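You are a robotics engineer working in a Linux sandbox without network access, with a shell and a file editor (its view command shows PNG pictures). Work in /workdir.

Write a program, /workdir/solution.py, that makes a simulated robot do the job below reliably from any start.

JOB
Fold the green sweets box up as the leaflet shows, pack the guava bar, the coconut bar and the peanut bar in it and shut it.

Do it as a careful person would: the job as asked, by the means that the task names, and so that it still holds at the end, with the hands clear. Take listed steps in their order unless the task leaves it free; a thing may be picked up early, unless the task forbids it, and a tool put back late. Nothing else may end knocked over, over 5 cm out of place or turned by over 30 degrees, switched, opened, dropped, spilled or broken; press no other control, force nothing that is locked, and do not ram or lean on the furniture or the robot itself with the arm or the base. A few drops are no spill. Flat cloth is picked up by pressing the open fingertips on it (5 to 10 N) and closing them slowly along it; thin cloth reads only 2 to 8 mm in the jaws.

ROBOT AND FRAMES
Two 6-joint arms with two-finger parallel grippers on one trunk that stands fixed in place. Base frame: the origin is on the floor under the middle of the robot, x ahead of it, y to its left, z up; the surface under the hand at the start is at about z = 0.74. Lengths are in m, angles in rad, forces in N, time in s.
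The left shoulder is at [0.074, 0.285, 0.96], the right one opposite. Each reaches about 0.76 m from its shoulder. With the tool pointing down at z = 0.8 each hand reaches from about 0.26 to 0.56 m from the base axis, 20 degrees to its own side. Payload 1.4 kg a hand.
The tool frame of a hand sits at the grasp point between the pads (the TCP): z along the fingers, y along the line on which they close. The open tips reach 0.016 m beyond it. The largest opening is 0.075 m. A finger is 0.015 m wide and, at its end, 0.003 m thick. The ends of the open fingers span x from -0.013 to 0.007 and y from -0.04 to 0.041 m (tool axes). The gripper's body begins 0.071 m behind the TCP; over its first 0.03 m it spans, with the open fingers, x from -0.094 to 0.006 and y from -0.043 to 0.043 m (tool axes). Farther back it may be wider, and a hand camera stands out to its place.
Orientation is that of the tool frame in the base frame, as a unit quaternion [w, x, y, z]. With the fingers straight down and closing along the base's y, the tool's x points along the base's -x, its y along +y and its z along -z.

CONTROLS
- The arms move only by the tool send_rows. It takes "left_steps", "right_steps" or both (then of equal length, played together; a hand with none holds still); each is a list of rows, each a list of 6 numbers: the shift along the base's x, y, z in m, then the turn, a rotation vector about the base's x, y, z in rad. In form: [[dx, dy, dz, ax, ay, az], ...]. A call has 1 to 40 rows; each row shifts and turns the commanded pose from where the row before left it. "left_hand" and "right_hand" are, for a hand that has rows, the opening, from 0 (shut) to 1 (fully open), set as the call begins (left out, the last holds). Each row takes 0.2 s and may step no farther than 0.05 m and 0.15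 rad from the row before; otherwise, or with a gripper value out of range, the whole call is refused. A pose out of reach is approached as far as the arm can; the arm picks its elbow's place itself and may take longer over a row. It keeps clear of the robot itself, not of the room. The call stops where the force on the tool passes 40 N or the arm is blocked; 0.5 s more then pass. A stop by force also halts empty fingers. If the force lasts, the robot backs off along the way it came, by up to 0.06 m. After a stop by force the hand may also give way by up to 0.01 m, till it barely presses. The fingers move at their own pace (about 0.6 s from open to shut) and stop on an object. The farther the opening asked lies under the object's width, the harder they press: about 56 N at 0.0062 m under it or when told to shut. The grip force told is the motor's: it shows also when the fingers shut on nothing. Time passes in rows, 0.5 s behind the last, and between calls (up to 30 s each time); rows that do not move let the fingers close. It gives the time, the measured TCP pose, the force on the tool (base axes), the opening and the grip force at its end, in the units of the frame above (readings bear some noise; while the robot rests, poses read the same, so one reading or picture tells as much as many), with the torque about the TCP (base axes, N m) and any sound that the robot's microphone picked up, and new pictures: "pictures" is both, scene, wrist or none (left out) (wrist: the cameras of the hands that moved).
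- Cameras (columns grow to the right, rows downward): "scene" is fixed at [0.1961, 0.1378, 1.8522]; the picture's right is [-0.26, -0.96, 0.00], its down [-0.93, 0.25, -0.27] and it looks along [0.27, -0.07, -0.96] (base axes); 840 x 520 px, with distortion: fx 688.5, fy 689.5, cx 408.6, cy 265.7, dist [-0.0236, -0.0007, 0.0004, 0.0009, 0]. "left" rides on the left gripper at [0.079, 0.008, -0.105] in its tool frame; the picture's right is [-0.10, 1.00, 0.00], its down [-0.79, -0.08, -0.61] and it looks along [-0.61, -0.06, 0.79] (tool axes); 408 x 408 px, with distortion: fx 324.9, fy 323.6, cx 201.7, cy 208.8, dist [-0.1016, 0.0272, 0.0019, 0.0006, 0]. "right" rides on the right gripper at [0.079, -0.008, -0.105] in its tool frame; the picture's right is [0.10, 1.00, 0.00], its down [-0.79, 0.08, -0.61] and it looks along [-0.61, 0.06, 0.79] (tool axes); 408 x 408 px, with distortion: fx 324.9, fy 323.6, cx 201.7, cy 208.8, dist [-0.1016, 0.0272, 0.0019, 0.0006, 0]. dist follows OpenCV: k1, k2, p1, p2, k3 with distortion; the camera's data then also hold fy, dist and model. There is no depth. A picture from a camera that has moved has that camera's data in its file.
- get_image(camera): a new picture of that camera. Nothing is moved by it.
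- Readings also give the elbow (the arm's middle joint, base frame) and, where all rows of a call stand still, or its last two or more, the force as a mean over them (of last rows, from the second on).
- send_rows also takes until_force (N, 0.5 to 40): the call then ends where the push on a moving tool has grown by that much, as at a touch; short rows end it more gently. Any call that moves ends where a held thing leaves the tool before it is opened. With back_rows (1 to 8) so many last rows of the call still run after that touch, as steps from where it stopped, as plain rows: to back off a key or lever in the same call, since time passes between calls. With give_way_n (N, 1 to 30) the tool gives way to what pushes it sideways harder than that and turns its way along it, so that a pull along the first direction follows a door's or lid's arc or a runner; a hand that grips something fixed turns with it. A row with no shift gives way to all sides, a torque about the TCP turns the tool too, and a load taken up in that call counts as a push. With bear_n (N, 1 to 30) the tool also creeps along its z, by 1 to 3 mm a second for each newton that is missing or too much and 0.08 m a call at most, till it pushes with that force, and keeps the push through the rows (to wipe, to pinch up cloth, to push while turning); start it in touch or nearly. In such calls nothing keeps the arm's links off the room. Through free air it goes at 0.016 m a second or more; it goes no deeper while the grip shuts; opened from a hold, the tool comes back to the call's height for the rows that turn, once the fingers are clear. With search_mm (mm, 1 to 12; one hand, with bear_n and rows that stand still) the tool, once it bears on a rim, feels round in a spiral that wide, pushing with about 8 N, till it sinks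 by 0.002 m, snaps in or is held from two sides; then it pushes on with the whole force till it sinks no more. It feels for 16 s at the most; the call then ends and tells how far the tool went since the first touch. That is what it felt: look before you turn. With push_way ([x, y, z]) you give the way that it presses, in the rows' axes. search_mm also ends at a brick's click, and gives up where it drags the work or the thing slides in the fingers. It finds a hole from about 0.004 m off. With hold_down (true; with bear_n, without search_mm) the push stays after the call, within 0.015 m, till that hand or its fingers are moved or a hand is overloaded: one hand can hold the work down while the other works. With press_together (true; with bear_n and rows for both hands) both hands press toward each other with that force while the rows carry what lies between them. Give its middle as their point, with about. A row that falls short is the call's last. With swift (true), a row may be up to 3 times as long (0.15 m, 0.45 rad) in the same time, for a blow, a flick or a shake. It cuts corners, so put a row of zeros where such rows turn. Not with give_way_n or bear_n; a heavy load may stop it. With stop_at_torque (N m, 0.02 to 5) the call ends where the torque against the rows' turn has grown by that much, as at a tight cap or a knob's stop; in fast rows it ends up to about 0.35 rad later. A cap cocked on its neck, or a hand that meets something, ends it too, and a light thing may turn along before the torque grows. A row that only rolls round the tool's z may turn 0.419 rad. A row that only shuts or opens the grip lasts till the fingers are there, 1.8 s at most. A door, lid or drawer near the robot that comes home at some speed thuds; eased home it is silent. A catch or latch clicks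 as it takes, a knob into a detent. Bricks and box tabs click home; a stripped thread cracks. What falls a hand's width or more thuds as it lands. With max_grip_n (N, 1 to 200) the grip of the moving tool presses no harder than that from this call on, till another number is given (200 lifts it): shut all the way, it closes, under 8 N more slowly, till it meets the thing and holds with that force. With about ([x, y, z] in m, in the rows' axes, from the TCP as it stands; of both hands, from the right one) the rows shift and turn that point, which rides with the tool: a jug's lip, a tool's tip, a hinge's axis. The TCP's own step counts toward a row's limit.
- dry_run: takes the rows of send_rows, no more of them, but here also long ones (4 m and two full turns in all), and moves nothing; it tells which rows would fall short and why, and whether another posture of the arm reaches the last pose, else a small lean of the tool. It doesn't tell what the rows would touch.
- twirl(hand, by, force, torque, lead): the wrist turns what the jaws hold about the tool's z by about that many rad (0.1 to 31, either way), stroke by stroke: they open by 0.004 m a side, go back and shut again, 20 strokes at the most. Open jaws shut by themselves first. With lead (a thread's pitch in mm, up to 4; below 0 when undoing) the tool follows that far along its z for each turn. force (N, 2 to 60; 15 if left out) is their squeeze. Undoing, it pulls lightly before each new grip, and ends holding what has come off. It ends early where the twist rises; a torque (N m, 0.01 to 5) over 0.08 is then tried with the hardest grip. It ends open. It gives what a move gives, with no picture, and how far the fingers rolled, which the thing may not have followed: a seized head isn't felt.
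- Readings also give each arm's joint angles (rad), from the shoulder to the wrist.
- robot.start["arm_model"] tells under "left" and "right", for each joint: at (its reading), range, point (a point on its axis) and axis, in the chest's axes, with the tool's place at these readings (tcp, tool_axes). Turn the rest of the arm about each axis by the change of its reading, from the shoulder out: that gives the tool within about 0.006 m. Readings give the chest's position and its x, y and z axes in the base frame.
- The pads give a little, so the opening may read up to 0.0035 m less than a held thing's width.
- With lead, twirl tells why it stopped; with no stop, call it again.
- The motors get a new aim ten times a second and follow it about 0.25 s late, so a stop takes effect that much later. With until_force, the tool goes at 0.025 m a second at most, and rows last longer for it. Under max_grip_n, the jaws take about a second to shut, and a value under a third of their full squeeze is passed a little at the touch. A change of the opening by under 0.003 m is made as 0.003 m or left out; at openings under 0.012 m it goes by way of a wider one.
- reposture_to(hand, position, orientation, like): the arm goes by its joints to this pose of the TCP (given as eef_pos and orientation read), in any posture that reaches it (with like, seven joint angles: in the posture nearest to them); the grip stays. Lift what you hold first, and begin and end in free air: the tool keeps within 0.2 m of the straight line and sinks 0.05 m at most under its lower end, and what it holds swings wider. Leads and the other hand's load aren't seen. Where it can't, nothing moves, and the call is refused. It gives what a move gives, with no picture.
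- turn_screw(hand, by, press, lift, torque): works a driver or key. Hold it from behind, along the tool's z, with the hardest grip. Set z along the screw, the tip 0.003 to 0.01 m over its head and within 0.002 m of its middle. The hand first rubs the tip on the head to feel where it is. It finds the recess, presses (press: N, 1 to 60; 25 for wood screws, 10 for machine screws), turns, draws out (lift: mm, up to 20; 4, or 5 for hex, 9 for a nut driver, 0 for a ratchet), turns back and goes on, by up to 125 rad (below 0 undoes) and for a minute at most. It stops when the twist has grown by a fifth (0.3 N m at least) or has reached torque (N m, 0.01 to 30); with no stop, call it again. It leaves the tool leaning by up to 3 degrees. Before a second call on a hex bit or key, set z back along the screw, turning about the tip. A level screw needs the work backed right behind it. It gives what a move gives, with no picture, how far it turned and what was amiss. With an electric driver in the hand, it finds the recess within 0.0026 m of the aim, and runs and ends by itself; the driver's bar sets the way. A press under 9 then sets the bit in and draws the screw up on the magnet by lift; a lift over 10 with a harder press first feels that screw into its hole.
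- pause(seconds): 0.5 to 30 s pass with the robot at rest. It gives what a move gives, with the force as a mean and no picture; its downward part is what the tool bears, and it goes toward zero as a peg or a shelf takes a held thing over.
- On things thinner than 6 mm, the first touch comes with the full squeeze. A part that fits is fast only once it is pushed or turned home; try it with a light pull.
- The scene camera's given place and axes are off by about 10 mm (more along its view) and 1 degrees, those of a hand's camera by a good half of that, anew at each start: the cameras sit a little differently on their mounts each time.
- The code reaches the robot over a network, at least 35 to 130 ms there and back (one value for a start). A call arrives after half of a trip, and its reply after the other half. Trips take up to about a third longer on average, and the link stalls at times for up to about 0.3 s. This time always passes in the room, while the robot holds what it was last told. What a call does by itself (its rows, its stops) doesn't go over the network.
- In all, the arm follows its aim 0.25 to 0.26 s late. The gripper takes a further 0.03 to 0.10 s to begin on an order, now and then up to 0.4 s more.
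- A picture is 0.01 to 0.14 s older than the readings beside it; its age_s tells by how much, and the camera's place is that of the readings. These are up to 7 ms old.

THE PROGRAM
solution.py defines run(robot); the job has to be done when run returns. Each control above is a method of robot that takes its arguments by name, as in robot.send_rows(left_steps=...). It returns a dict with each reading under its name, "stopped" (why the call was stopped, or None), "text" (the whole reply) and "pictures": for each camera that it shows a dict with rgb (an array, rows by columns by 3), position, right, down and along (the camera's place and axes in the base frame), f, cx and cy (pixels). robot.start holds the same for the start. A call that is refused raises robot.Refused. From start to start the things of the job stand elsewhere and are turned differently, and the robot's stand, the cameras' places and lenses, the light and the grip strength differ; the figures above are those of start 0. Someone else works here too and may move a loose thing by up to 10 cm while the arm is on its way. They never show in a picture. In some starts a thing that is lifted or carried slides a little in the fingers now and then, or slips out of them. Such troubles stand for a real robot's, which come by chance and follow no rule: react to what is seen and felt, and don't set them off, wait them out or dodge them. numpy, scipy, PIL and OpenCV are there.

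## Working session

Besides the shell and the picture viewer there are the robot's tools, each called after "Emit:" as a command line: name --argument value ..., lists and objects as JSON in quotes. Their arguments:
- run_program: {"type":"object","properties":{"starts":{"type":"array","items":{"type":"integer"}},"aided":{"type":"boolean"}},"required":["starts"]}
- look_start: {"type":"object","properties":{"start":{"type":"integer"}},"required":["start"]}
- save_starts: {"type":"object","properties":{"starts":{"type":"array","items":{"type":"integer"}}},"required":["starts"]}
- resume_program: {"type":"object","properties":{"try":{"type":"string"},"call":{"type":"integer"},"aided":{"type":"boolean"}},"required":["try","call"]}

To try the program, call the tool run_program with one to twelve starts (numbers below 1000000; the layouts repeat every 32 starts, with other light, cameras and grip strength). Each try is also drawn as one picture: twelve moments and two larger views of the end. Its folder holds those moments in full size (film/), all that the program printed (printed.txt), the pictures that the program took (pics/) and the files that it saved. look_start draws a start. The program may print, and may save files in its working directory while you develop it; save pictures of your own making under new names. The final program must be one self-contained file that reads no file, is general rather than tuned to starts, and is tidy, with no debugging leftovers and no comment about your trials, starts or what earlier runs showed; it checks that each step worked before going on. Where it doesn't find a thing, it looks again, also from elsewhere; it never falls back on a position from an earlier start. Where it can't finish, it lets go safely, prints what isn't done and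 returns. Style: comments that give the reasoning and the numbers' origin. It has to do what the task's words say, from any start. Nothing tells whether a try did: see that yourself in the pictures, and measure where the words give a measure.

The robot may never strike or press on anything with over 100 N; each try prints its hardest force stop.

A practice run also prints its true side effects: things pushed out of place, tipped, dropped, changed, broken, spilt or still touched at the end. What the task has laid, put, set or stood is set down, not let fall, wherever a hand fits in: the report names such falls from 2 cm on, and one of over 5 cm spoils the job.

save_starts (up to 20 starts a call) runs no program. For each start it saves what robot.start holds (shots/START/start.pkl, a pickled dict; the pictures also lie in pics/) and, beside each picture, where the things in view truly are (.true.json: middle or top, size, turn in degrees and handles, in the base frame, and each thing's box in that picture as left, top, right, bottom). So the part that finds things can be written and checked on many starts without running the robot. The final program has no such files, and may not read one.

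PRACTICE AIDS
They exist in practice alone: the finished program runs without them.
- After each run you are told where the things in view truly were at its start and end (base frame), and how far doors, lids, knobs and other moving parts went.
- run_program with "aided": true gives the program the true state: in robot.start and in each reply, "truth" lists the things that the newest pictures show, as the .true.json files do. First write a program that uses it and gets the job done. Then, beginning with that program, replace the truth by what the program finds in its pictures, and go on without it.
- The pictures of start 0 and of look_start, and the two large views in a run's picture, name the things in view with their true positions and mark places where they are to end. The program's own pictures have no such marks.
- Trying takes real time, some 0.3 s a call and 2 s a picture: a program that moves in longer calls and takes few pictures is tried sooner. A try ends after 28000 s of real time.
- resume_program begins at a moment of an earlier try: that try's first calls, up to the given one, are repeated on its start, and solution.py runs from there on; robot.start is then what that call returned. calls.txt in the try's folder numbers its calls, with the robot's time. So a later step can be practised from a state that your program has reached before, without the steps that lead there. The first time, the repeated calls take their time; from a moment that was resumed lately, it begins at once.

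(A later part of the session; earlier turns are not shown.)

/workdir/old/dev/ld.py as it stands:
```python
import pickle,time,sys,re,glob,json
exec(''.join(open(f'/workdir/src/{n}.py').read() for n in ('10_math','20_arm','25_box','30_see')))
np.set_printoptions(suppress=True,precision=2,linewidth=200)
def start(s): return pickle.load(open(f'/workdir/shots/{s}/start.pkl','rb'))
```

```bash
cd /workdir; cat dev/xp.py
```

```text
import pickle, time
np.set_printoptions(suppress=True,precision=1,linewidth=200)
CAL={17:{'left': [[-0.00199, 0.00347, 0.00966, -0.00053, -0.00562, 0.00351], [-0.00639, -0.01762, 0.00164, -0.02271, -0.00391, 0.02237], [-0.0, 0.00152, 0.00112, 0.0152, 0.00798, -0.0]], 'right': [[0.00343, 0.00224, -0.00776, 0.00439, 0.0055, -0.00245], [0.00751, -0.02182, 0.00795, -0.03875, 0.02392, -0.01006], [-0.0, 0.00126, 0.00085, 0.01179, 0.0071, 0.0]]}}
CAL[15]={'left': [[0.00307, -0.00193, 0.00551, 0.00195, -0.00199, -0.00017], [-0.02595, -0.01773, 0.00622, -0.01842, -0.02099, 0.03461], [-0.0, 0.00171, 8e-05, 0.01587, 0.00846, 0.0]], 'right': [[-0.00686, -0.00245, 0.00265, 0.00121, 0.00501, -0.00306], [0.02453, -0.02658, 0.01492, -0.06748, 0.03598, -0.00296], [0.0, 0.0014, -0.0008, 0.01266, 0.00374, -0.0]]}
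FRAME={15:([0.458,-0.019,-160.0],[0.467,-0.014,-158.74]),17:([.395,-.019,-77],[.4,-.0199,-76.76])}
START=15
def seen(t):
    a,b=map(np.array,FRAME[START]); d=b[2]-a[2]
    return vec(*(b[:2]+rot_z(d)[:2,:2]@(vec(*t['centre'][:2])-a[:2])),t['yaw']+d)
SHORT={'front wall':'F','back wall':'B','lid':'L','tuck flap':'T','right outer wall':'RO','right wall top':'RT','right inner wall':'RI','left outer wall':'LO','left wall top':'LT','left inner wall':'LI','right front ear':'RFE','left front ear':'LFE','right back ear':'RBE','left back ear':'LBE','right lid wing':'RW','left lid wing':'LW'}
def angles(r): return {SHORT[t['name'][17:]]:t['now'] for t in r.get('truth',[]) if 'now' in t}
RESUME=None
class X(Rig):
    def __init__(s,robot):
        start=START
        now=robot.start; S0=pickle.load(open(f'/workdir/shots/{start}/start.pkl','rb'))
        s.robot=robot; s.left,s.right=s.arms=[Arm(h,S0) for h in HANDS]; s.reply=now; s.n=0; s.log=[]
        if RESUME:
            old=pickle.load(open(f'/workdir/runs/{RESUME[0]}/log.pkl','rb')); s.log=[{k:v for k,v in r.items() if k!='pictures'} for r in old[:RESUME[1]]]; s.n=RESUME[1]; r=s.log[-1]
            for a in s.arms:
                a.read(now); a.command=r['cmd'][a.name]; a.goal=r['goal'][a.name]; a.push=r.get('push',{}).get(a.name,np.zeros(6))
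        for a in s.arms: a.mount,a.offset,a.sag=map(np.array,CAL[start][a.name])
        s.box=None; s.upd({'truth':__import__('json').load(open(f'/workdir/shots/{start}/pics/000_scene.true.json'))['things']})
        for r in s.log: s.upd(r)
    def take(s,r):
        s.n+=1; r['cmd']={a.name:a.command.copy() for a in s.arms}; r['goal']={a.name:a.goal.copy() for a in s.arms}; r['push']={a.name:a.push.copy() for a in s.arms}; s.log.append(r); return Rig.take(s,r)
    def upd(s,r):
        for t in r.get('truth',[]):
            if t['name']=='green sweets box': s.box=seen(t); s.tilt=t['tilt']
    def P(s,x,y,z,R,F=(0,0,0)): 
        B=rot_z(s.box[2]); return vec(s.box[0],s.box[1],TABLE)+B@vec(x,y,z)*MM, B@R, (vec(*F).reshape(-1,3)@B.T).ravel()
    def loc(s,p): return rot_z(s.box[2]).T@(p-vec(s.box[0],s.box[1],TABLE))/MM
    def say(s,tag,a=None,upd=False):
        A={k:round(v) for k,v in angles(s.reply).items() if abs(v)>.7}
        b=[(t['centre'],t['yaw'],t['tilt']) for t in s.reply.get('truth',[]) if t['name']=='green sweets box']
        snd=[l for l in s.reply['text'].split('\n') if 'sound' in l or 'click' in l or 'hear' in l]
        print(s.n,tag,*([s.loc(a.pose()[0]),'g',s.loc(a.pose(a.goal)[0]),'F',rot_z(s.box[2]).T@a.force] if a else []),A,*(b[0] if b else []),*snd)
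        if upd: s.upd(s.reply)
    def save(s): pickle.dump(s.log,open('log.pkl','wb'))
def tool(yaw=0,pitch=0,roll=0):
    """body side of the fin toward yaw; pitch>0: fingers point toward the body side; roll>0: fingers point to the left of it"""
    return rot_z(yaw)@rot_x(roll)@rot_y(-pitch)@DOWN
def run(robot):
    x=X(robot)
    try: exp(x)
    finally: x.save()
def say(s,tag,a=None,upd=False):
    A=' '.join(f'{k}{v:.0f}' for k,v in sorted(angles(s.reply).items()) if abs(v)>1.5)
    b=[t for t in s.reply.get('truth',[]) if t['name']=='green sweets box']; bs=''
    if b:
        d=s.loc(vec(*seen(b[0])[:2],b[0]['centre'][2]))-[0,0,1.2]; dy=wrap(seen(b[0])[2]-s.box[2])
        if np.abs(d).max()>1.4 or abs(dy)>0.5 or b[0]['tilt']: bs='BOX %.0f %.0f %.0f y%.0f t%s'%(*d,dy,b[0]['tilt'])
    snd=[l for l in s.reply['text'].split('\n') if 'sound' in l or 'click' in l or 'hear' in l]
    f=lambda v:','.join('%.0f'%u for u in v)
    print(s.n,tag,*([f(s.loc(a.pose()[0])),'g',f(s.loc(a.pose(a.goal)[0])),'F',f(rot_z(s.box[2]).T@a.force)] if a else []),A,bs,*snd)
    if upd: s.upd(s.reply)
X.say=say
def both(s,l,r,step=.005,**k):
    g={s.left:s.path(s.left,l,step),s.right:s.path(s.right,r,step)}
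    return s.play(g,**k)
X.both=both

def hand(body,lx=0,ly=0): return turn(np.radians([-ly,lx,0]))@rot_z(body)@DOWN
def mir(Rm): return np.diag([-1.,1,1])@Rm@np.diag([1.,-1,1])
def go(s,a,*ps,step=35,tag=None,opening=None,**k):
    ok=s.move(a,*[s.P(*p) for p in ps],step=step*MM,opening=None if opening is None else opening*MM,pictures=k.pop('pictures','wrist' if tag else None),**k)
    if tag: s.say(tag,a)
    return ok
X.go=go
def hold(s,a,X_,Y,H,F=18,z=3):
    s.go(a,(X_,Y,z+25,H)); s.go(a,(X_,Y,z-2,H),(X_,Y,z-2,H,(0,0,-F)),step=6); a.held=(X_,Y,z-2,H,F)
def lift_off(s,a,up=25):
    X_,Y,z,H,F=a.held; s.go(a,(X_,Y,z,H),(X_,Y,z+up,H),step=10,ramp=6)
X.hold=hold; X.lift_off=lift_off
def flat_lift(x,a,hinge,out,Lw,H,tmax,N=9,tag='lift'):
    o=x.left if a is x.right else x.right
    hinge,out=vec(*hinge,0),vec(*out,0)
    def at(t,N=N,down=0,gap=0,dz=0):
        c,s=np.cos(np.radians(t)),np.sin(np.radians(t)); d=out*c+UP*s
        return x.P(*(hinge+d*Lw+out*(2+gap)+UP*dz),H,-N*d-down*UP)
    x.move(a,at(0,0,0,4,25)); x.move(a,at(0,0,0,3,4),at(0,0,3,3,0),step=.005)
    hp=o.held
    g={o:x.path(o,[x.P(*hp[:4],out*N*.5-hp[4]*UP)],.005,.5),a:x.path(a,[at(0,N,3)],.005,.8)}
    x.play(g); x.say(tag+' pre',a)
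    x.move(a,*[at(t,N,max(0,3-t/4)) for t in [1,2,3,4.5,6,8,10,12,15,*range(18,tmax+1,4)]],step=.04,pictures='wrist'); x.say(tag+' up',a)
    g={o:x.path(o,[x.P(*hp[:4],-hp[4]*UP)],.005),a:x.path(a,[at(tmax,0),at(tmax,0,0,25,5)],.02)}
    x.play(g,pictures='wrist'); x.say(tag+' off',a)
X.flat_lift=flat_lift
def two(s,ls,rs,step=5,tag=None,ramp=4,**k):
    g={s.left:s.path(s.left,[s.P(*p) for p in ls],step*MM,ramp) or [(s.left.goal,s.left.push)],s.right:s.path(s.right,[s.P(*p) for p in rs],step*MM,ramp) or [(s.right.goal,s.right.push)]}
    ok=s.play(g,pictures='wrist' if tag else None,**k)
    if tag: s.say(tag,s.left); print('    R',s.loc(s.right.pose()[0]).round(),'g',s.loc(s.right.pose(s.right.goal)[0]).round())
    return ok
X.two=two

def pry(x,a,edge,out,body,top=40,pitch=0,F=28,grip=14,tag='pry'):
    edge,out=vec(*edge,0),vec(*out,0); ax=cross(out,UP)
    heel=edge-out*70+UP*3
    H0=turn(out*np.radians(pitch))@hand(body)
    def at(t,dz=0,F=0,share=.75):
        T=turn(ax*np.radians(t)); p=heel+T@out*37.5+UP*dz
        f=-F*UP; return (*p,T@H0,np.r_[f,cross(-(T@out)*.0375*(2*share-1),f)])
    x.go(a,at(-2.3,30),opening=75)
    x.go(a,at(-2.3,6),step=8); x.settle(a)
    x.go(a,at(-2.3,-1),at(-2.3,-1,F),step=6)
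    x.go(a,at(-2.3,-1,F),opening=60,max_grip_n=grip,wait=7); w=a.width
    x.go(a,at(-2.3,-1,F,1),at(5,-1,F,1.1),*[at(t,-1,F,1.1) for t in np.linspace(5,top,4)[1:]],step=5,tag=tag+' top'); print('   w',w,a.width)
    x.go(a,at(top,-1,F*.5,1),opening=75,max_grip_n=200,wait=1)
    x.go(a,at(top,0),at(top*.7,15),at(0,60),step=15,ramp=7,tag=tag+' off')
def drag(x,to,N=7,mu=.45):
    L,R=x.left,x.right; b0=x.box.copy(); d=vec(*to)-b0; d[2]=wrap(d[2])
    u=rot_z(-(b0[2]+d[2]/2))@vec(0,1,0)
    n=max(2,int(np.ceil((np.linalg.norm(d[:2])+abs(d[2])*.002)/.012)))
    poses={}
    for a in x.arms:
        loc=vec(0,.025,.002)+u*.105*a.side; H=rot_x(-20*a.side)@rot_z(-10*a.side)@DOWN
        pts=[vec(*(b0+d*t)[:2],TABLE)+rot_z(b0[2]+d[2]*t)@loc for t in np.linspace(0,1,n+1)]
        fs=[unit(g)*mu*N-N*UP for g in np.gradient(np.array(pts),axis=0)]
        poses[a]=([(pts[0]+UP*.03,H)],[(pts[0],H),(pts[0],H,-N*UP)],[(p,H,f) for p,f in zip(pts,fs)]+[(pts[-1],H,fs[-1]),(pts[-1],H,-N*UP)],[(pts[-1],H),(pts[-1]+UP*.06,H)])
    for i,step in enumerate((.035,.006,.02,.02)):
        x.play({a:x.path(a,poses[a][i],step) for a in x.arms},{a:0 for a in x.arms},pictures='wrist' if i==3 else None)
    x.upd(x.reply); print(x.n,'drag',np.round(x.box*[1000,1000,1]),'want',to)
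def side_of(x,s): return (x.right,x.left) if s>0 else (x.left,x.right)
def M(s,X_,Y,Z,H,F=(0,0,0)):
    """a pose of the right side, mirrored if s<0"""
    return (X_,Y,Z,H,F) if s>0 else (-X_,Y,Z,mir(H),np.r_[-F[0],F[1],F[2]] if len(F)==3 else np.array(F)*[-1,1,1,1,-1,-1])
def look(x,tag,l=(-170,-90,190),r=(170,-90,190)):
    x.two([(*l,hand(60,-15,-15))],[(*r,hand(120,15,-15))],step=35)
    x.take(x.robot.send_rows(left_steps=[[0]*6],right_steps=[[0]*6],pictures='both')); x.say(tag); x.upd(x.reply)
EARS={'front ear':((-35,30,10,-10),(0,30,10,-10),(45,30,15,-5),(90,32,15,0),(120,35,12,0),(165,35,10,0)),
      'back ear':((-35,70,38,0),(0,65,38,0),(30,50,36,-5),(60,35,33,-12),(90,22,25,-20),(120,18,10,-22),(165,18,0,-25))}
def ear(x,s,name,U,top=158):
    a=side_of(x,s)[0]; K=np.array(EARS[name],float); sg=-1 if name=='front ear' else 1
    def at(t,off=5,f=0,dz=0,r=38):
        A={**U,(name,1):t}; H=hand(*[np.interp(t,K[:,0],K[:,i]) for i in (1,2,3)])
        return M(s,*(on_panel((name,1),79.8+r,sg*(56.6+24),A,off)+UP*dz),H,fold(A)[name,1][0]@UP*f)
    p=at(-25,12,0,0,75)
    x.go(a,(p[0]+s*20,p[1],110,p[3]),p,at(-25,12),step=25,opening=0)
    x.go(a,*[at(t,f=1.5) for t in (-15,0,20,45,70,90)],step=10,tag=name+' 90')
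    x.go(a,*[at(t,f=1.5) for t in (110,130,145,top)],step=10,wait=15,tag=name+' top')
    x.go(a,at(140,f=1),at(115),at(90,8),at(60,10),at(45,10,0,0,70),step=15,tag=name+' rel')
    p=at(45,10,0,0,70); x.go(a,(p[0]+s*50,p[1],90,p[3]))
def pinch_front(x,s,F=14):
    """the hand of side s holds the front wall"""
    a=side_of(x,s)[0]; HR=hand(180,45,0)
    x.go(a,M(s,150,-60,130,HR),M(s,90,-60,92,HR),opening=45); x.go(a,M(s,40,-58,42,HR),step=15); x.settle(a)
    x.go(a,M(s,40,-57,42,HR),opening=0,wait=3); x.go(a,M(s,40,-57,42,HR,(0,0,-F)),tag='pinch'); x.upd(x.reply)
def unpinch(x,s):
    a=side_of(x,s)[0]; HR=hand(180,45,0)
    x.go(a,M(s,40,-57,42,HR),ramp=7); x.go(a,M(s,40,-57,42,HR),opening=40,wait=2); x.go(a,M(s,90,-57,92,HR),M(s,150,-57,130,HR))
def side_up(x,s):
    a=side_of(x,s)[0]
    x.go(a,M(s,240,-8,50,hand(90,45,-10)),opening=0); x.go(a,M(s,228,-8,7,hand(90,48,-10)),step=15)
    x.go(a,M(s,222,-8,3,hand(90,48,-10)),M(s,203,-8,3,hand(90,48,-10)),step=4,tag='under')
    def at(o,t,i,lx,ly,off=2,r=49,f=1.2):
        A={('outer',1):o,('top',1):t,('inner',1):i}
        return M(s,*on_panel(('inner',1),152.9+r,-8,A,off),hand(90,lx,ly),fold(A)['inner',1][0]@UP*f)
    x.go(a,at(5,3,18,48,-10,10),at(20,5,20,48,-12,5),step=8)
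    x.go(a,at(40,5,20,48,-15),at(60,5,20,42,-20),at(80,5,20,35,-25),at(90,5,22,28,-26,r=46),step=14,tag='up')
    x.go(a,at(90,15,40,15,-28,r=45,f=3),at(90,20,60,0,-28,r=45,f=3),step=10,tag='over')
HP=hand(180,45,-4)
def grab(x,s):
    a=side_of(x,s)[0]
    x.go(a,M(s,150,-62,130,HP),M(s,90,-62,92,HP),opening=45); x.go(a,M(s,40,-61,42,HP),step=15); x.settle(a)
    x.go(a,M(s,40,-59.5,42,HP),opening=0,wait=3,tag='pinch'); x.upd(x.reply)
def carry(x,s,to,z=46):
    a=side_of(x,s)[0]; b0=x.box.copy(); d=vec(*to)-b0; ps=[]
    for t in np.linspace(0,1,4):
        x.box=b0+d*t; ps.append(x.P(*M(s,40,-59.5,z,HP)))
    x.move(a,*ps,step=.015)
def side_lift(x,s):
    a,o=side_of(x,s); Y=-8
    def at(O,t,i,lx,ly,d=20,f=1.2,dz=0):
        A={('outer',1):O,('top',1):t,('inner',1):i}; g=np.radians(max(0,106-lx-O-t-i))
        return M(s,*(on_panel(('inner',1),214.6-d*np.cos(g),Y,A,2+d*np.sin(g))+UP*dz),hand(90,lx,ly),fold(A)['inner',1][0]@UP*f)
    x.go(a,M(s,255,Y,60,hand(90,45,-10)),M(s,235,Y,8,hand(90,48,-10)),opening=0)
    x.go(o,M(-s,40,-59.5,42+24,HP),step=10,tag='lifted')
    x.go(a,M(s,200,Y,4,hand(90,48,-10)),step=7,tag='under')
    x.go(o,M(-s,40,-59.5,42,HP),M(-s,40,-59.5,42,HP,(0,0,-12)),step=8,tag='down')
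    x.go(a,at(12,2,5,48,-10),at(25,4,10,48,-12),step=8,tag='25')
    x.go(a,at(40,5,14,48,-15),at(60,5,16,42,-20),at(80,5,18,35,-23),at(90,5,22,28,-24),step=14,tag='up')
    x.go(a,at(90,15,40,15,-24,f=3),at(90,20,60,0,-24,f=3),step=10,tag='over')
def ear_pose(s,b=90,e=72,lean=-45,up=0,F=0):
    A={'back':b,('back ear',-1):e}; H=rot_x(b-90)@rot_z(e-90)@hand(90,0,lean)
    p=on_panel(('back ear',-1),-79.8-38,56.6+27,A,-1.5)-H[:,2]*up
    return M(-s,*p,H,(0,0,-F))
def roll(x,s):
    a=side_of(x,s)[0]
    def rl(t,i,xo,lx,f=3,r=43):
        A={('outer',1):90,('top',1):t,('inner',1):i}; p=on_panel(('inner',1),152.9+r,-8,A,0); w=max(xo-p[0],12)
        return M(s,xo-w/2,p[1],p[2],hand(90,lx,-28),fold(A)['inner',1][0]@UP*f*[0,0,1]),w
    p,w=rl(60,20,98,5); x.go(a,p,rl(62,40,98,3)[0],opening=w,step=8,tag=f'open w{w:.0f}')
    for t,i,xo in ((64,58,98),(66,72,95)):
        p,w=rl(t,i,xo,3); x.go(a,p,opening=w,step=8,tag=f'roll{t+i} w{w:.0f}')
    H=hand(90,0,-28)
    x.go(a,M(s,73,-6,28,H),M(s,73,-3,10,H),opening=36,step=6,tag='low')
    x.go(a,M(s,79,-3,10,H),opening=0,wait=4,tag='squeeze'); print(a.width)
    x.go(a,M(s,80,-3,10,H),opening=35,wait=2)
    x.go(a,M(s,80,-42,90,H),step=15,tag='out'); x.upd(x.reply)
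    H=hand(10,28,-8)
    x.go(a,M(s,68,-12,80,H),opening=0,step=12)
    x.go(a,M(s,68,-12,65,H),M(s,68,-12,65,H,(0,0,-10)),step=6,wait=1,tag='seat')
    x.go(a,M(s,68,-12,66,H),M(s,90,-12,110,H),step=15,tag='off')
def side_raise(x,s,holder):
    a,o=side_of(x,s); Y=-8
    def at(O,t,i,lx,ly,d=20,f=1.2,dz=0):
        A={('outer',1):O,('top',1):t,('inner',1):i}; g=np.radians(max(0,106-lx-O-t-i))
        return M(s,*(on_panel(('inner',1),214.6-d*np.cos(g),Y,A,2+d*np.sin(g))+UP*dz),hand(90,lx,ly),fold(A)['inner',1][0]@UP*f)
    x.go(a,M(s,255,Y,60,hand(90,45,-10)),M(s,235,Y,8,hand(90,48,-10)),opening=0)
    x.go(o,holder(0,0),holder(1,0),step=10,tag='lifted')
    x.go(a,M(s,200,Y,4,hand(90,48,-10)),step=7,tag='under')
    x.go(o,holder(0,0),holder(0,12),step=8,tag='down'); x.upd(x.reply)
    x.go(a,at(12,4,4,48,-10),at(25,8,8,48,-12),step=8)
    x.go(a,at(40,10,8,48,-15),at(60,10,8,42,-20),at(80,10,8,35,-25),at(90,10,8,28,-30),step=14,tag='up')
    x.go(a,at(90,35,10,18,-33,f=3),at(90,60,16,5,-30,f=3),step=10,tag='over')

def pack(x,name,level,bars):
    b=bars[name]; a=x.left if b[1]>x.box[1] else x.right; s=-a.side
    plane=np.degrees(np.arctan2(b[1]-.3*a.side,b[0]-.06)); yaw=plane+(b[2]-plane+90)%180-90
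    H=rot_z(yaw)@hand(0,-15,0); p=vec(b[0],b[1],TABLE+.004)
    x.move(a,(a.pose(a.goal)[0]*[1,1,0]+UP*.90,a.pose(a.goal)[1]),(p+UP*.14,H),(p+UP*.04,H),opening=.068); x.settle(a)
    x.move(a,(p,H),step=.012); x.move(a,(p,H),opening=0,max_grip_n=6,wait=8); print(name,a.width,x.reply[a.name+'_grip_force'])
    x.move(a,(p+UP*.13,H),step=.02)
    H=hand(180,15,0); z=3+17*level+4
    x.go(a,M(s,0,-4,115,H),step=25); x.settle(a); x.go(a,M(s,0,2,z+12,H),step=15); x.settle(a); x.go(a,M(s,0,2,z-1,H),step=5,tag='set'); print(a.width)
    x.go(a,M(s,0,2,z-1,H),opening=54,wait=3); x.go(a,M(s,0,-4,110,H),M(s,150,-30,150,H),step=25,max_grip_n=200)
def side_keys(s):
    Y=-8
    def at(O,t,i,lx,ly,w=0,r=None,f=1.2,d=25):
        A={('outer',1):O,('top',1):t,('inner',1):i}; g=np.radians(max(0,106-lx-O-t-i)); H=hand(90,lx,ly)
        p=on_panel(('inner',1),152.9+(r or 61.7-d*np.cos(g)),Y,A,2+d*np.sin(g))+H[:,1]*np.sign(H[0,1])*w/2
        F=fold(A)['inner',1][0]@UP*f
        return M(s,*p,H,F if F[0]<0 else F*[0,0,1])
    return [(0,8,[at(12,4,4,48,-10),at(25,8,8,48,-12)]),(0,14,[at(40,10,8,48,-15),at(56,10,8,42,-20)]),
      (58,12,[at(60,10,8,42,-20,58)]),
      (58,12,[at(78,10,8,35,-25,58),at(90,12,8,28,-30,58,f=2),at(90,38,10,18,-33,58,f=3.5)]),
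      (58,9,[at(90,62,14,8,-30,58,38,3.5),at(90,66,36,4,-28,58,41,3)]),
      (50,8,[at(90,70,55,2,-28,50,45,3)]),(42,8,[at(90,78,64,0,-28,42,50,2)])]
def side(x,s,holder):
    a,o=side_of(x,s); Y=-8
    x.go(a,M(s,255,Y,60,hand(90,45,-10)),M(s,235,Y,8,hand(90,48,-10)),opening=0)
    x.go(o,holder(0,0),holder(1,0),step=10)
    x.go(a,M(s,200,Y,4,hand(90,48,-10)),step=7)
    x.go(o,holder(0,0),holder(0,12),step=8,tag='down'); x.upd(x.reply)
    for w,step,ps in side_keys(s): x.go(a,*ps,opening=w,step=step,tag=f'w{w}')
    H=hand(90,0,-28)
    x.go(a,M(s,72,-3,10,H),opening=36,step=6,tag='low')
    x.go(a,M(s,79,-3,10,H),opening=0,wait=4,tag='squeeze'); print(a.width)
    x.go(a,M(s,80,-3,10,H),opening=35,wait=2)
    x.go(a,M(s,80,-42,90,H),step=15,tag='out'); x.upd(x.reply)
    H=hand(90,48,-27)
    x.go(a,M(s,69,-15,82,H),opening=0,step=15)
    x.go(a,M(s,69,-15,66,H),M(s,69,-15,66,H,(0,0,-10)),step=6,wait=1,tag='seat')
    x.go(a,M(s,69,-15,67,H),M(s,90,-30,110,H),step=15,tag='off')
def wing_keys(s,h=52):
    def at(w,W,r=40,off=3,f=0,lid=0,yaw=0):
        A={'back':90,'lid':lid,('wing',1):w}; H=rot_z(yaw)@hand(0,50,0); ey=rot_z(yaw)@vec(0,1,0)
        p=on_panel(('wing',1),72.1+r,119.4+h,A,off)+ey*W/2
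        return M(s,*p,H,fold(A)['wing',1][0]@UP*f)
    def sq(W,dx=40,lid=-2):
        A={'back':90,'lid':lid}; return M(s,*(on_panel('lid',72.1-dx,119.4+h,A,2)-vec(0,W/2,0)),hand(0,50,0))
    return at,sq
def vee(lid,T,W,beta,r=36,lx=22,off=1):
    """front fingertip on the tuck"""
    A={'back':90,'lid':lid,'tuck':T}; H=rot_x(beta)@hand(180,lx,0); ey=rot_x(beta)@vec(0,1,0)
    return (*(on_panel('tuck',0,229.1+r,A,off)+ey*W/2),H)
def lidtip(lid,W,beta,d=36,lx=22,off=1,f=0):
    A={'back':90,'lid':lid}; H=rot_x(beta)@hand(180,lx,0); ey=rot_x(beta)@vec(0,1,0)
    return (*(on_panel('lid',0,229.1-d,A,off)-ey*W/2),H,fold(A)['lid'][0]@UP*f)
def wing(x,s,W=58,end=13):
    a=side_of(x,s)[0]; at,sq=wing_keys(s)
    p=at(0,W,70,18,lid=-4,yaw=15); x.go(a,(s*175,0,130,p[3]),(s*165,p[1]-10,110,p[3]),at(0,W,44,14,lid=-4,yaw=15),opening=W,step=25); x.settle(a)
    x.go(a,at(0,W,44,lid=-2,yaw=15),at(20,W,44,f=1.5,lid=10,yaw=15),at(45,W,40,f=2,lid=11,yaw=10),step=10,tag='w45')
    x.go(a,at(70,W,37,f=2.5,lid=6,yaw=3),at(90,W,35,f=2.5,lid=0),at(110,W,35,f=2.5,lid=-3),at(125,W,36,f=2.5,lid=-4),step=10,tag='w125')
    x.go(a,sq(30),opening=30,step=10,wait=1)
    x.go(a,sq(end),opening=end,step=10,wait=4,tag='sq'); print(a.width,x.reply[a.name+'_grip_force'])
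    x.go(a,sq(28),opening=28,step=10,wait=1)
    x.go(a,sq(28,10),sq(28,-20),step=8,tag='rel')
    x.go(a,(s*170,50,130,p[3]),(s*175,0,130,p[3]),tag='away')
H0=hand(180,45,0)
def front_pinch(x,s,X_=10,F=12):
    a=side_of(x,s)[0]
    x.go(a,M(s,X_+120,-62,135,H0),M(s,X_+50,-60,92,H0),opening=45); x.go(a,M(s,X_,-58,42,H0),step=15); x.settle(a)
    x.go(a,M(s,X_,-57,42,H0),opening=0,wait=3); x.go(a,M(s,X_,-57,42,H0,(0,0,-F)),tag='pinch'); x.upd(x.reply)
def front_unpinch(x,s,X_=10):
    a=side_of(x,s)[0]
    x.go(a,M(s,X_,-57,42,H0),ramp=7); x.go(a,M(s,X_,-57,42,H0),opening=30,wait=2); x.go(a,M(s,X_+50,-60,92,H0),M(s,X_+120,-62,135,H0),M(s,200,-60,160,hand(120,25,-10)),tag='free'); x.upd(x.reply)

def shut(x,s=1):
    a=side_of(x,s)[0]
    def v(l,T,W,b,r=38,f=0,dz=0):
        p=vee(l,T,W,b,r); A={'back':90,'lid':l,'tuck':T}
        return M(s,p[0],p[1],p[2]+dz,p[3],fold(A)['tuck'][0]@UP*f)
    p=v(0,40,60,15,40,dz=25)
    x.go(a,(s*170,0,200,p[3]),(s*120,p[1],p[2],p[3]),p,opening=60,step=25); x.settle(a)
    x.go(a,v(0,45,60,12,40),v(8,65,60,10,40,2),step=8,tag='t65')
    x.go(a,v(15,82,60,8,38,3),v(22,98,60,5,36,3),step=8,tag='t98')
    x.go(a,v(30,113,44,5,34,2),opening=44,step=8,tag='t113')
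    x.go(a,v(32,113,40,5,34),opening=40,step=8,tag='vee'); print(a.width,x.reply[a.name+'_grip_force'])
    x.go(a,v(42,113,40,11,34),v(52,113,40,20,34),step=8,tag='l52')
    x.go(a,v(60,113,40,27,34),v(67,113,40,33,34),step=6,tag='l67')
    def t(l,W,b,f=2): return M(s,*lidtip(l,W,b,f=f))
    x.go(a,t(69,50,20),opening=50,step=6,tag='open')
    x.go(a,t(78,60,8),opening=60,step=6,tag='l78')
    x.go(a,t(90,60,0),t(90,60,0,8),step=6,tag='home')
    x.go(a,t(90,60,0,0),t(84,60,0,0),t(70,60,0,0),step=4,tag='up')
    x.go(a,(s*40,-60,140,p[3]),(s*200,-60,160,hand(90+s*30,s*15,-15)),tag='away')
    x.take(x.robot.pause(seconds=10)); x.take(x.robot.send_rows(left_steps=[[0]*6],right_steps=[[0]*6],pictures='both')); x.say('end')
```

```bash
cd /workdir; for e in 8 9 10 15 18 20; do echo "## e$e"; cat dev/e$e.py; done; cat old/src/40_move.py
```

```text
## e8
def exp(x):
    L,R=x.left,x.right
    W=(.39,.02,-183)
    drag(x,W); drag(x,W)
    x.go(R,(0,254,80,hand(180)),opening=75)
    pry(x,L,(35,-119.4),(0,-1),180,top=38,pitch=-12,tag='front'); x.upd(x.reply)
    pry(x,R,(0,286.3),(0,1),180,top=38,tag='tuck')
    x.go(L,(30,-135,50,hand(180,0,-45)),opening=0)
    x.go(R,(0,35,60,hand(180,0,35)),opening=0,tag='ready'); x.upd(x.reply)
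    x.hold(R,0,35,hand(180,0,35),F=20)
    H=lambda l:hand(180,0,l)
    x.go(L,(30,-132,8,H(-45)),step=15); x.go(L,(30,-130,1.5,H(-45)),(30,-100,1.5,H(-45)),step=6,tag='under')
    def sw(t,r=45,lean=-45):
        n=fold({'front':t})['front'][0]@UP
        return (*on_panel('front',30,-56.6-r,{'front':t},2),H(lean),n*(3 if t<170 else 10))
    x.go(L,*[sw(t) for t in (20,35,50,70,90)],step=10,tag='f90')
    x.go(L,*[sw(t,42) for t in (110,130,150,165)],sw(175,35,-52),step=10,tag='f175')
    x.lift_off(R,40); x.say('off',R)
## e9
RESUME=('025_start15',38)
def exp(x):
    L,R=x.left,x.right
    H=lambda l:hand(180,0,l)
    x.go(R,(0,200,70,H(40)),(0,305,40,H(52)),tag='R'); x.upd(x.reply)
    x.go(R,(0,296,8,H(52)),step=15); x.go(R,(0,290,3,H(52)),(0,273,3,H(52)),step=4,tag='under')
    def tk(t,lid,tuck,lean=52):
        A={'back':t,'lid':lid,'tuck':tuck}; n=fold(A)['back'][0]@UP
        off=np.interp(t+lid+tuck,[19,60],[11,2])
        return (*on_panel('tuck',0,272,A,off),H(lean),n*1)
    def sw(t,r,lean,x_=0,f=None,lid=0):
        A={'back':t,'lid':lid}; n=fold(A)['back'][0]@UP
        return (*on_panel('lid' if r>63 else 'back',x_,56.6+r,A,2),H(lean),n*(f or 220/r))
    x.go(R,tk(3,3,20),tk(10,8,22),tk(20,12,22),step=10,tag='b20')
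    x.go(R,tk(30,14,22),tk(45,15,22),step=20,tag='b45')
    x.go(R,tk(60,15,22),tk(75,15,22),step=20,tag='b75')
    x.go(R,sw(80,160,52,lid=13),sw(85,100,52,lid=10),sw(90,50,50),step=15,tag='b90')
    x.go(R,sw(105,50,45),sw(120,50,40),sw(133,50,30,f=6),step=10,tag='b133')
    x.go(L,(30,-35,35,H(-52)),(30,-65,52,H(-55)),(30,-130,55,H(-55)),(30,-200,70,H(-45)),step=15,tag='Lout')
    x.go(R,sw(145,50,20,f=9),step=10,tag='b145')
    x.go(R,sw(155,50,15,f=13),step=10,tag='b155')
    x.go(R,sw(163,50,15,f=16),step=10,tag='b163')
    x.take(x.robot.pause(seconds=5))
    x.go(R,sw(150,55,25,f=1),sw(130,55,35,f=.1),sw(100,55,45,f=.1),sw(70,75,55,f=.1),step=15,tag='rel')
    x.go(L,(0,-160,200,hand(180,0,-20)),tag='look')
    x.take(x.robot.send_rows(left_steps=[[0]*6],pictures='both')); x.say('end')
## e10
RESUME=('027_start15',46)
def exp(x):
    L,R=x.left,x.right
    H=lambda l:hand(180,0,l)
    def sw(t,r,lean,f=0):
        A={'back':t}; return (*on_panel('back',0,56.6+r,A,2),H(lean),fold(A)['back'][0]@UP*f)
    x.go(L,(30,-22,8,H(-47),L.push[:3]@rot_z(x.box[2])),step=8)
    x.go(R,sw(140,52,25,10),sw(150,52,20,15),step=8,wait=25,tag='press')
    x.go(R,sw(140,52,25,5),sw(125,52,35,1),sw(100,52,45),sw(70,52,58),step=12,tag='rel')
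    x.go(R,(0,180,90,H(50)),(0,260,150,H(20)))
    def fw(t,r=42,f=0):
        A={'front':t}; return (*on_panel('front',30,-56.6-r,A,2),H(-47),fold(A)['front'][0]@UP*f)
    x.go(L,fw(145,f=4),fw(120),fw(95),fw(70),(30,-110,80,H(-40)),step=12,tag='Lrel'); x.upd(x.reply)
    x.go(L,(30,-57,110,hand(180)),opening=35); x.go(L,(30,-57,40,hand(180)),step=15); x.settle(L)
    x.go(L,(30,-57,40,hand(180)),opening=0,wait=3,tag='pinch'); x.upd(x.reply)
    b0=x.box.copy(); d=vec(.39,-.035,-112)-b0; d[2]=wrap(d[2]); ps=[]
    for t in np.linspace(0,1,8):
        x.box=b0+d*t; ps.append(x.P(30,-57,44,hand(180)))
    x.move(R,(vec(.33,-.40,.95),DOWN))
    x.move(L,*ps,x.P(30,-57,40,hand(180)),step=.015); x.go(L,(30,-57,40,hand(180)),opening=35,wait=2)
    x.go(L,(30,-57,110,hand(180)),tag='carried'); x.upd(x.reply); print(x.box*[1000,1000,1])
    x.move(L,(vec(.33,.25,.95),DOWN))
    HR=hand(180,45,0)
    x.go(R,(150,-57,130,HR),(90,-57,92,HR),opening=35); x.go(R,(40,-57,42,HR),step=15); x.settle(R)
    x.go(R,(40,-57,42,HR),opening=0,wait=3,tag='pinchR')
    b0=x.box.copy(); d=vec(.39,-.035,-90)-b0; ps=[]
    for t in np.linspace(0,1,4):
        x.box=b0+d*t; ps.append(x.P(40,-57,45,HR))
    x.move(R,*ps,x.P(40,-57,42,HR),step=.015); x.go(R,(40,-57,42,HR),opening=35,wait=2)
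    x.go(R,(90,-57,92,HR),(150,-57,130,HR))
    look(x,'C'); print(x.box*[1000,1000,1])

    U={'front':88,'back':88}
    x.hold(L,-125,-8,hand(30,-30,-12),F=18)
    ear(x,1,'front ear',U); ear(x,1,'back ear',U)
    x.lift_off(L,60); look(x,'ears')
## e15
RESUME=('033_start15',94)
def exp(x):
    L,R=x.left,x.right
    x.box=vec(.42,-.02,-90)
    x.go(L,M(-1,40,-59.5,42,HP),step=8); x.go(L,M(-1,40,-59.5,42,HP),opening=40,wait=2); x.go(L,M(-1,90,-59,92,HP),M(-1,150,-59,130,HP),tag='off'); x.upd(x.reply)
    x.hold(R,*M(-1,-125,-8,3,hand(30,-30,-15))[:2],mir(hand(30,-30,-15)),F=18)
    U={'front':86,'back':72}
    ear(x,-1,'front ear',U); ear(x,-1,'back ear',U)
    H=hand(30,0,-28)
    x.go(L,(-100,-100,110,H),(-45,-95,50,H)); x.go(L,(-45,-52,42,H),step=8,tag='nudge'); x.go(L,(-45,-90,50,H),(-100,-100,110,H),tag='nudged'); x.upd(x.reply)
    x.go(L,ear_pose(-1,72,up=70),opening=45); x.go(L,ear_pose(-1,72),step=12); x.settle(L)
    x.go(L,ear_pose(-1,72),opening=0,max_grip_n=20,wait=5,tag='pinch')
    x.go(L,ear_pose(-1,90),ear_pose(-1,90,F=12),step=5,tag='pressed')
    x.go(L,ear_pose(-1,90,F=12),opening=0,max_grip_n=200,wait=2)
    x.lift_off(R,50)
    def holder(up,F):
        p=ear_pose(-1,90,F=F); return (p[0],p[1],p[2]+26*up,rot_x(-10*up)@p[3],p[4])
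    side_raise(x,1,holder); roll(x,1)
## e18
RESUME=('038_start15',154)
def exp(x):
    L,R=x.left,x.right
    side(x,-1,lambda up,F:(28,-57,42+20*up,HP,(0,0,-F)))
    x.go(R,(28,-57,42,HP),ramp=7); x.go(R,(28,-57,42,HP),opening=30,wait=2); x.go(R,(78,-60,92,HP),(150,-60,140,HP),tag='free'); x.upd(x.reply)
    x.go(L,(-170,-40,150,hand(0,-15,0)))
    import json
    bars={t['name']:seen(t) for t in json.load(open('/workdir/shots/15/pics/000_scene.true.json'))['things'] if t['name'].endswith('bar')}
    for i,n in enumerate(('guava bar','coconut bar','peanut bar')): pack(x,n,i,bars)
    look(x,'packed')
## e20
RESUME=('041_start15',234)
def exp(x):
    L,R=x.left,x.right
    front_pinch(x,-1); wing(x,1); front_unpinch(x,-1)
    x.go(R,(190,-50,160,hand(90,30,-10)))
    front_pinch(x,1); wing(x,-1); front_unpinch(x,1)
    x.go(L,(-220,-110,170,hand(60,-15,-15)),tag='done')
    shut(x)
# ---------------------------------------------------------------- moving

class Rig:
    """Both arms: turns wanted real poses into rows, and keeps the readings."""

    def __init__(self, robot):
        self.robot = robot
        self.left, self.right = self.arms = [Arm(name, robot.start) for name in HANDS]
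        self.reply = robot.start

    def take(self, reply):
        self.reply = reply
        for arm in self.arms:
            arm.read(reply)
        return reply

    def path(self, arm, poses, step, ramp=4):
        """Joint readings along straight lines through the poses, `step` m a row at most."""
        q, push, out = arm.goal, arm.push, []
        here = arm.pose(q)
        for pose in poses:
            wanted = np.r_[pose[2], np.zeros(3)][:6] if len(pose) > 2 else np.zeros(6)
            # A row may turn 0.15 rad; slow moves turn more slowly in proportion.
            swing = np.linalg.norm(turn_of(pose[1] @ here[1].T)) / min(0.11, step * 12)
            count = max(1, int(np.ceil(max(np.linalg.norm(pose[0] - here[0]) / step, swing,
                                           np.linalg.norm(wanted - push) / ramp))))
            for i in range(count):
                q = arm.solve(blend(here, pose, (i + 1) / count), q)
                if q is None or arm.margin(q) < 0.03:
                    raise Trouble(f"the {arm.name} hand cannot reach {pose[0].round(3)} {q}")
                out.append((q, push + (wanted - push) * (i + 1) / count))
            here, push = pose, wanted
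        return out

    def rows(self, arm, goals):
        rows, before = [], arm.chain(arm.command)[:2]
        for q, push in goals:
            # Friction is met by leading each joint in the way that it is going.
            arm.lead = np.clip(arm.lead + 1.5 * (q - arm.goal), -arm.FRICTION, arm.FRICTION)
            arm.goal, arm.push, arm.command = q, push, q + arm.lead + arm.bias
            if push.any():
                arm.command += arm.jacobian(q)[2].T @ push / arm.STIFFNESS
            now = arm.chain(arm.command)[:2]
            rows.append(np.r_[now[0] - before[0], turn_of(now[1] @ before[1].T)])
            before = now
        return rows

    def play(self, goals, openings=None, pictures=None, **options):
        """Run lists of joint goals (by arm) together; the shorter list waits at its end."""
        goals = {arm: goals.get(arm, [(arm.goal, arm.push)]) for arm in self.arms if arm in goals or arm.push.any()}
        count = max(len(g) for g in goals.values())
        rows = {arm: self.rows(arm, g + g[-1:] * (count - len(g))) for arm, g in goals.items()}
        steps = {arm: [] for arm in goals}
        for i in range(count):
            parts = max(max(np.linalg.norm(r[i][:3]) / 0.048, np.linalg.norm(r[i][3:]) / 0.145) for r in rows.values())
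            parts = max(1, int(np.ceil(parts)))
            for arm in goals:
                steps[arm] += [(rows[arm][i] / parts).tolist()] * parts
        count = len(next(iter(steps.values())))
        for first in range(0, count, 40):
            call = {arm.name + "_steps": s[first:first + 40] for arm, s in steps.items()}
            call.update({arm.name + "_hand": float(np.clip(w / 0.075, 0, 1)) for arm, w in (openings or {}).items()})
            if pictures and first + 40 >= count:
                call["pictures"] = pictures
            reply = self.take(self.robot.send_rows(**call, **options))
            if reply["stopped"] or "short by" in reply["text"]:
                # The robot has dropped the rest of the command; start again from where the arms are.
                for arm in self.arms:
                    arm.command, arm.goal = arm.q.copy(), arm.q.copy()
                    arm.lead, arm.bias, arm.push = np.zeros(6), np.zeros(6), np.zeros(6)
                print("stopped:", reply["stopped"], [l for l in reply["text"].split("\n") if "short by" in l])
                return False
        return True

    def move(self, arm, *poses, step=0.035, ramp=4, opening=None, wait=0, pictures=None, **options):
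        goals = self.path(arm, poses, step, ramp) or [(arm.goal, arm.push)]
        return self.play({arm: goals + goals[-1:] * wait}, None if opening is None else {arm: opening},
                         pictures, **options)

    def settle(self, arm, within=0.001, tries=3):
        """Take out what the hand is off its goal, by correcting the command."""
        for _ in range(tries):
            if np.linalg.norm(arm.pose()[0] - arm.pose(arm.goal)[0]) < within:
                break
            miss = arm.goal - arm.q
            arm.bias = arm.bias + 0.8 * miss
            arm.lead = np.clip(arm.lead + miss, -arm.FRICTION, arm.FRICTION)
            self.play({arm: [(arm.goal, arm.push)]})
```

```bash
cd /workdir; cat old/src/30_see.py; cat dev/geo.py
```

```text
# ---------------------------------------------------------------- cameras

def camera_axes(picture):
    axes = np.array([picture["right"], picture["down"], picture["along"]]).T
    return Rotation.from_matrix(axes).as_matrix()


def project(points, picture, camera):
    """Pixels of points seen from camera = (place, axes); far outside for points that are out of view."""
    local = (points - camera[0]) @ camera[1]
    depth = np.maximum(local[..., 2], 1e-3)
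    x, y = local[..., 0] / depth, local[..., 1] / depth
    k1, k2, p1, p2, k3 = picture["dist"]
    r = np.minimum(x * x + y * y, 2.0)
    gain = 1 + r * (k1 + r * (k2 + r * k3))
    u = picture["f"] * (x * gain + 2 * p1 * x * y + p2 * (r + 2 * x * x)) + picture["cx"]
    v = picture["fy"] * (y * gain + p1 * (r + 2 * y * y) + 2 * p2 * x * y) + picture["cy"]
    return np.stack([u, v], -1)


def sample(image, pixels):
    pixels = np.clip(pixels, -1e4, 1e4).astype(np.float32)
    return cv2.remap(image, pixels[..., 0], pixels[..., 1], cv2.INTER_LINEAR)


def is_green(rgb):
    red, green = rgb[..., 0], rgb[..., 1]
    return (green > 1.2 * red + 3) & (green > 40)


def is_table(rgb):
    red, green = rgb[..., 0], rgb[..., 1]
    return (red > 0.85 * green) & (red > 85)


# The flat blank's outline for x >= 0 (mm; origin in the middle of the floor panel, y toward the lid),
# measured in hand-camera pictures.
HALF = MM * np.array([
    (0, -108.6), (5.4, -109.9), (9.6, -114), (11, -119.4), (81.3, -119.4), (81.3, -117.3), (107.5, -115.6),
    (132.5, -101.6), (132.5, -63), (131, -59), (131, -57.9), (149, -57.9), (149, -53.8), (214.6, -50.7),
    (214.6, 50.7), (149, 53.8), (149, 57.9), (131, 57.9), (131, 59), (132.5, 63), (132.5, 101.6),
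    (107.5, 115.6), (81.3, 117.3), (81.3, 120), (73.5, 120), (73.9, 121.9), (88.9, 127), (102, 136.6),
    (116.4, 153.8), (126, 169.2), (126, 203.9), (72.5, 222.9), (72.5, 231), (67.3, 231), (67.3, 268.5),
    (64.4, 275.4), (60.2, 280.8), (54.5, 284.3), (48, 286.3), (0, 286.3)])
OUTLINE = np.vstack([HALF, HALF[-2:0:-1] * [-1, 1]])
CARD = 0.003                        # the card's thickness


def outline_points():
    """Points every 3 mm along the outline, clear of its corners, with their outward normals."""
    points, normals = [], []
    for a, b in zip(OUTLINE, np.roll(OUTLINE, -1, 0)):
        length = np.linalg.norm(b - a)
        along = (b - a) / length
        for s in np.arange(0.003, length - 0.002, 0.003):
            points.append([*(a + along * s), 0])
            normals.append([along[1], -along[0], 0])
    return np.array(points), np.array(normals)


RIM, RIM_NORMALS = outline_points()


def find_edges(picture, pixels, normals, reach):
    """Along each normal, within `reach` pixels, the steepest step from green card to bare table."""
    steps = np.arange(-reach - 4, reach + 4.1, 0.5)
    profile = sample(picture["rgb"].astype(np.float32), pixels[:, None] + normals[:, None] * steps[:, None])
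    gap = 6
    crossing = is_green(profile)[:, :-2 * gap] & is_table(profile)[:, 2 * gap:]
    slope = ndimage.gaussian_filter1d(profile[..., 0], 1.5, axis=1, order=1)[:, gap:-gap]
    score = np.where(crossing, slope, -1)
    best, rows = score.argmax(1), np.arange(len(pixels))
    found = (score[rows, best] > 3) & (best > 0) & (best < score.shape[1] - 1)
    best = np.clip(best, 1, score.shape[1] - 2)
    before, peak, after = slope[rows, best - 1], slope[rows, best], slope[rows, best + 1]
    fine = np.clip(0.5 * (before - after) / (before - 2 * peak + after - 1e-6), -1, 1)
    return found, pixels + normals * (steps[gap:-gap][best] + 0.5 * fine)[:, None]


def fit_flat(picture, camera, reaches=(40, 25, 15, 8, 4, 3)):
    """The camera's pose in the flat blank's frame, from a guess, and how well it is known.

    Returns (camera, square root of the information on its shift and turn), or None.
    """
    for reach in reaches:
        # Of a cut edge that faces the camera the foot borders on the table, of the others the top.
        facing = ((camera[0] - RIM) * RIM_NORMALS).sum(1) > 0
        points = RIM + np.where(facing, 0, CARD)[:, None] * UP
        pixels = project(points, picture, camera)
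        along = project(points + cross(UP, RIM_NORMALS) * MM, picture, camera) - pixels
        normals = along[:, ::-1] * [1, -1] / (np.linalg.norm(along, axis=1)[:, None] + 1e-9)
        outward = project(points + RIM_NORMALS * MM, picture, camera) - pixels
        normals *= np.sign((normals * outward).sum(1))[:, None]
        found, edges = find_edges(picture, pixels, normals, reach)
        if found.sum() < 50:
            return None

        def moved(x, start=camera):
            return start[0] + x[:3], turn(x[3:]) @ start[1]

        def misses(x):
            off = ((project(points[found], picture, moved(x)) - edges[found]) * normals[found]).sum(1)
            return np.r_[off, x[:3] * 8 * reach, x[3:] * 2.5 * reach]

        fit = least_squares(misses, np.zeros(6), loss="soft_l1", f_scale=max(0.5, reach / 8))
        camera = moved(fit.x)
    if np.median(np.abs(fit.fun)) > 0.5:
        return None
    return camera, np.linalg.inv(fit.jac.T @ fit.jac) * 0.5 ** 2


def find_fingertips(pictures):
    """Pixels of the two open fingers' ends. They are dark in every picture; the ground behind changes."""
    stack = np.array([p["rgb"].max(2) for p in pictures], np.float32)
    image = cv2.GaussianBlur(np.percentile(stack, 75, axis=0), (0, 0), 0.6)
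    tips, zoom = [], 4
    for column in (63, 245):        # windows round where the nominal bracket puts the tips
        window = cv2.resize(image[135:245, column:column + 90], None, fx=zoom, fy=zoom)
        dark, light = np.percentile(window[-60:], 15), np.median(window[:100])
        for _ in range(2):
            labels = cv2.connectedComponents((window < (dark + light) / 2).astype(np.uint8))[1]
            rows, columns = np.nonzero(labels == np.bincount(labels[-1])[1:].argmax() + 1)
            top = rows.min()
            middle = columns[rows <= top + 3 * zoom].mean()
            light = np.median(window[max(0, top - 5 * zoom):top - 2 * zoom, int(middle) - 8:int(middle) + 8])
        tips.append((column + (middle + 0.5) / zoom - 0.5, 135 + top / zoom - 0.5))
    return np.array(tips)


# The corners of the open fingertips that the camera sees, from the gripper's given sizes (tool frame).
SEEN_TIPS = np.array([(0.006, -0.0392, 0.016), (0.006, 0.0392, 0.016)])


def calibrate(arms, views, tips, blank):
    """Fit both arms' errors and the blank's place (x, y, turn in degrees) to views of the flat blank.

    views: (arm, readings, picture, camera in the blank's frame, its covariance); tips: pixels by hand.
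    """
    sag = {arm.name: arm.sag.copy() for arm in arms}
    # What the model leaves unexplained: about 1 mm at the fingertips and 0.2 degrees.
    whiten = []
    for arm, q, _, camera, covariance in views:
        lever = camera[1] @ arm.bracket[1].T @ (arm.bracket[0] - TIP)
        spread = np.diag([0.0008] * 3 + [0.003] * 3)
        spread[:3, 3:] = cross(np.eye(3), lever).T * 0.003
        whiten.append(np.linalg.inv(np.linalg.cholesky(covariance + spread @ spread.T)))

    def misses(x):
        out = []
        for arm, part in zip(arms, x[3:].reshape(-1, 18)):
            arm.mount, arm.offset, arm.sag = part[:6], part[6:12], sag[arm.name] + part[12:]
            # The sheet's figures: brackets within 6 mm and 0.6 degrees, hands within a few degrees.
            out += [part[:3] / 0.005, part[3:6] / 0.008, part[6:12] / vec(.02, .04, .04, .06, .025, .025),
                    part[12:] / vec(1e-4, .002, .002, .006, .006, 1e-4)]
            picture = next(v[2] for v in views if v[0] is arm)
            camera = (arm.bracket[0] + part[:3], turn(part[3:6]) @ arm.bracket[1])
            out.append((project(SEEN_TIPS, picture, camera) - tips[arm.name]).ravel() / 0.7)
        origin, axes = vec(x[0], x[1], TABLE), turn([0, 0, x[2]])
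        for (arm, q, _, camera, _), weights in zip(views, whiten):
            place, looks = arm.camera(q)
            out.append(weights @ np.r_[axes.T @ (place - origin) - camera[0],
                                       turn_of(axes.T @ looks @ camera[1].T)])
        return np.concatenate(out)

    guess = np.r_[blank[0], blank[1], np.radians(blank[2]), np.zeros(18 * len(arms))]
    fit = least_squares(misses, guess, loss="soft_l1", f_scale=2.0, x_scale=0.01)
    left_over = misses(fit.x)[-6 * len(views):]
    return vec(fit.x[0], fit.x[1], np.degrees(fit.x[2])), np.sqrt(np.mean(left_over ** 2))


exec(open('/workdir/dev/ld.py').read())
S=start(17); A={h:Arm(h,S) for h in HANDS}; L,R=A['left'],A['right']
def grid(a,b,n): return [np.array(a)+(np.array(b)-np.array(a))*t for t in np.linspace(0,1,n)]
def balls(a,q):
    p,Rm,P,X=a.real(q); s=a.side; out=[]
    def add(name,pts,r,tool=True):
        for c in pts: out.append((name,*(p+Rm@(np.array(c)*MM) if tool else c),r*MM))
    add('tip',grid((2,0,12),(0,0,-10),3),6)
    add('fin',grid((-3,0,-25),(-20,0,-20),2),10); add('fin',grid((-8,0,-45),(-40,0,-45),3),14);add('fin',grid((-12,0,-62),(-60,0,-62),3),17)
    for y in (-28,0,28): add('body',grid((-9,y,-86),(-79,y,-86),4),16)
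    add('motor',grid((-44,0,-115),(-44,0,-190),4),32)
    add('cam',[(82,8*s,-110)],22); add('boom',grid((0,0,-110),(65,8*s,-110),6),6)
    add('j5',grid(P[4],P[4]-X[4]*.03*np.sign(-X[4]@(P[4]-P[5])),2),38,False)
    add('j4',grid(P[3]-X[3]*.01,P[3]+X[3]*.01,2),38,False)
    add('fore',grid(P[3],P[2],7)[1:],38,False)
    return [o[0] for o in out],np.array([o[1:] for o in out])
def dist(ql,qr):
    n1,b1=balls(L,ql); n2,b2=balls(R,qr)
    d=np.linalg.norm(b1[:,None,:3]-b2[None,:,:3],axis=2)-b1[:,None,3]-b2[None,:,3]
    i,j=np.unravel_index(d.argmin(),d.shape); return round(d[i,j]*1000),(n1[i],n2[j])
def tool(yaw=0,pitch=0,roll=0): return rot_z(yaw)@rot_x(roll)@rot_y(-pitch)@DOWN
BOX=[.395,-.019,-77]
def P(x,y,z,Rm): B=rot_z(BOX[2]); return vec(BOX[0],BOX[1],TABLE)+B@vec(x,y,z)*MM,B@Rm
def ik(a,pose):
    j1=np.arctan2(pose[0][1]-.3*a.side,pose[0][0]-.06)
    best=None
    for roll in (0,1.5,-1.5):
        q=a.solve(pose,vec(j1,.5,1.4,1.0,1.57,roll))
        if q is not None and (best is None or a.margin(q)>a.margin(best)): best=q
    return best
def check(pl,pr):
    ql,qr=ik(L,pl),ik(R,pr)
    if ql is None or qr is None: return ql,qr
    low=[round(float((b[3:,2]-b[3:,3]).min()-TABLE)*1000) for b in (balls(L,ql)[1],balls(R,qr)[1])]
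    return round(L.margin(ql),2),round(R.margin(qr),2),dist(ql,qr),low
exec(open('/workdir/dev/hand.py').read())
BOX=[.38,0,-90]
def show(tag,angles,l=None,r=None):
    """l, r = (x,y,z,R[,opening mm])"""
    qs={};s=tag+':'
    for a,p in ((L,l),(R,r)):
        if p is None: continue
        q=ik(a,P(*p[:4])); qs[a]=q
        if q is None: s+=f' {a.name[0].upper()} NOIK'
        else:
            m=np.minimum(q-a.limits[:,0],a.limits[:,1]-q); s+=f' {a.name[0].upper()} m{m.min():.2f}j{m.argmin()+1}'
        s+=' '+' '.join(f'{k}{v}' for k,v in sorted(clear(p[:3],p[3],angles,p[4] if len(p)>4 else 0,a.side).items()) if not (k.startswith('tip') and v>3))
    if len(qs)==2 and all(q is not None for q in qs.values()): s+=' | %d %s'%dist(qs[L],qs[R])
    print(s)
```

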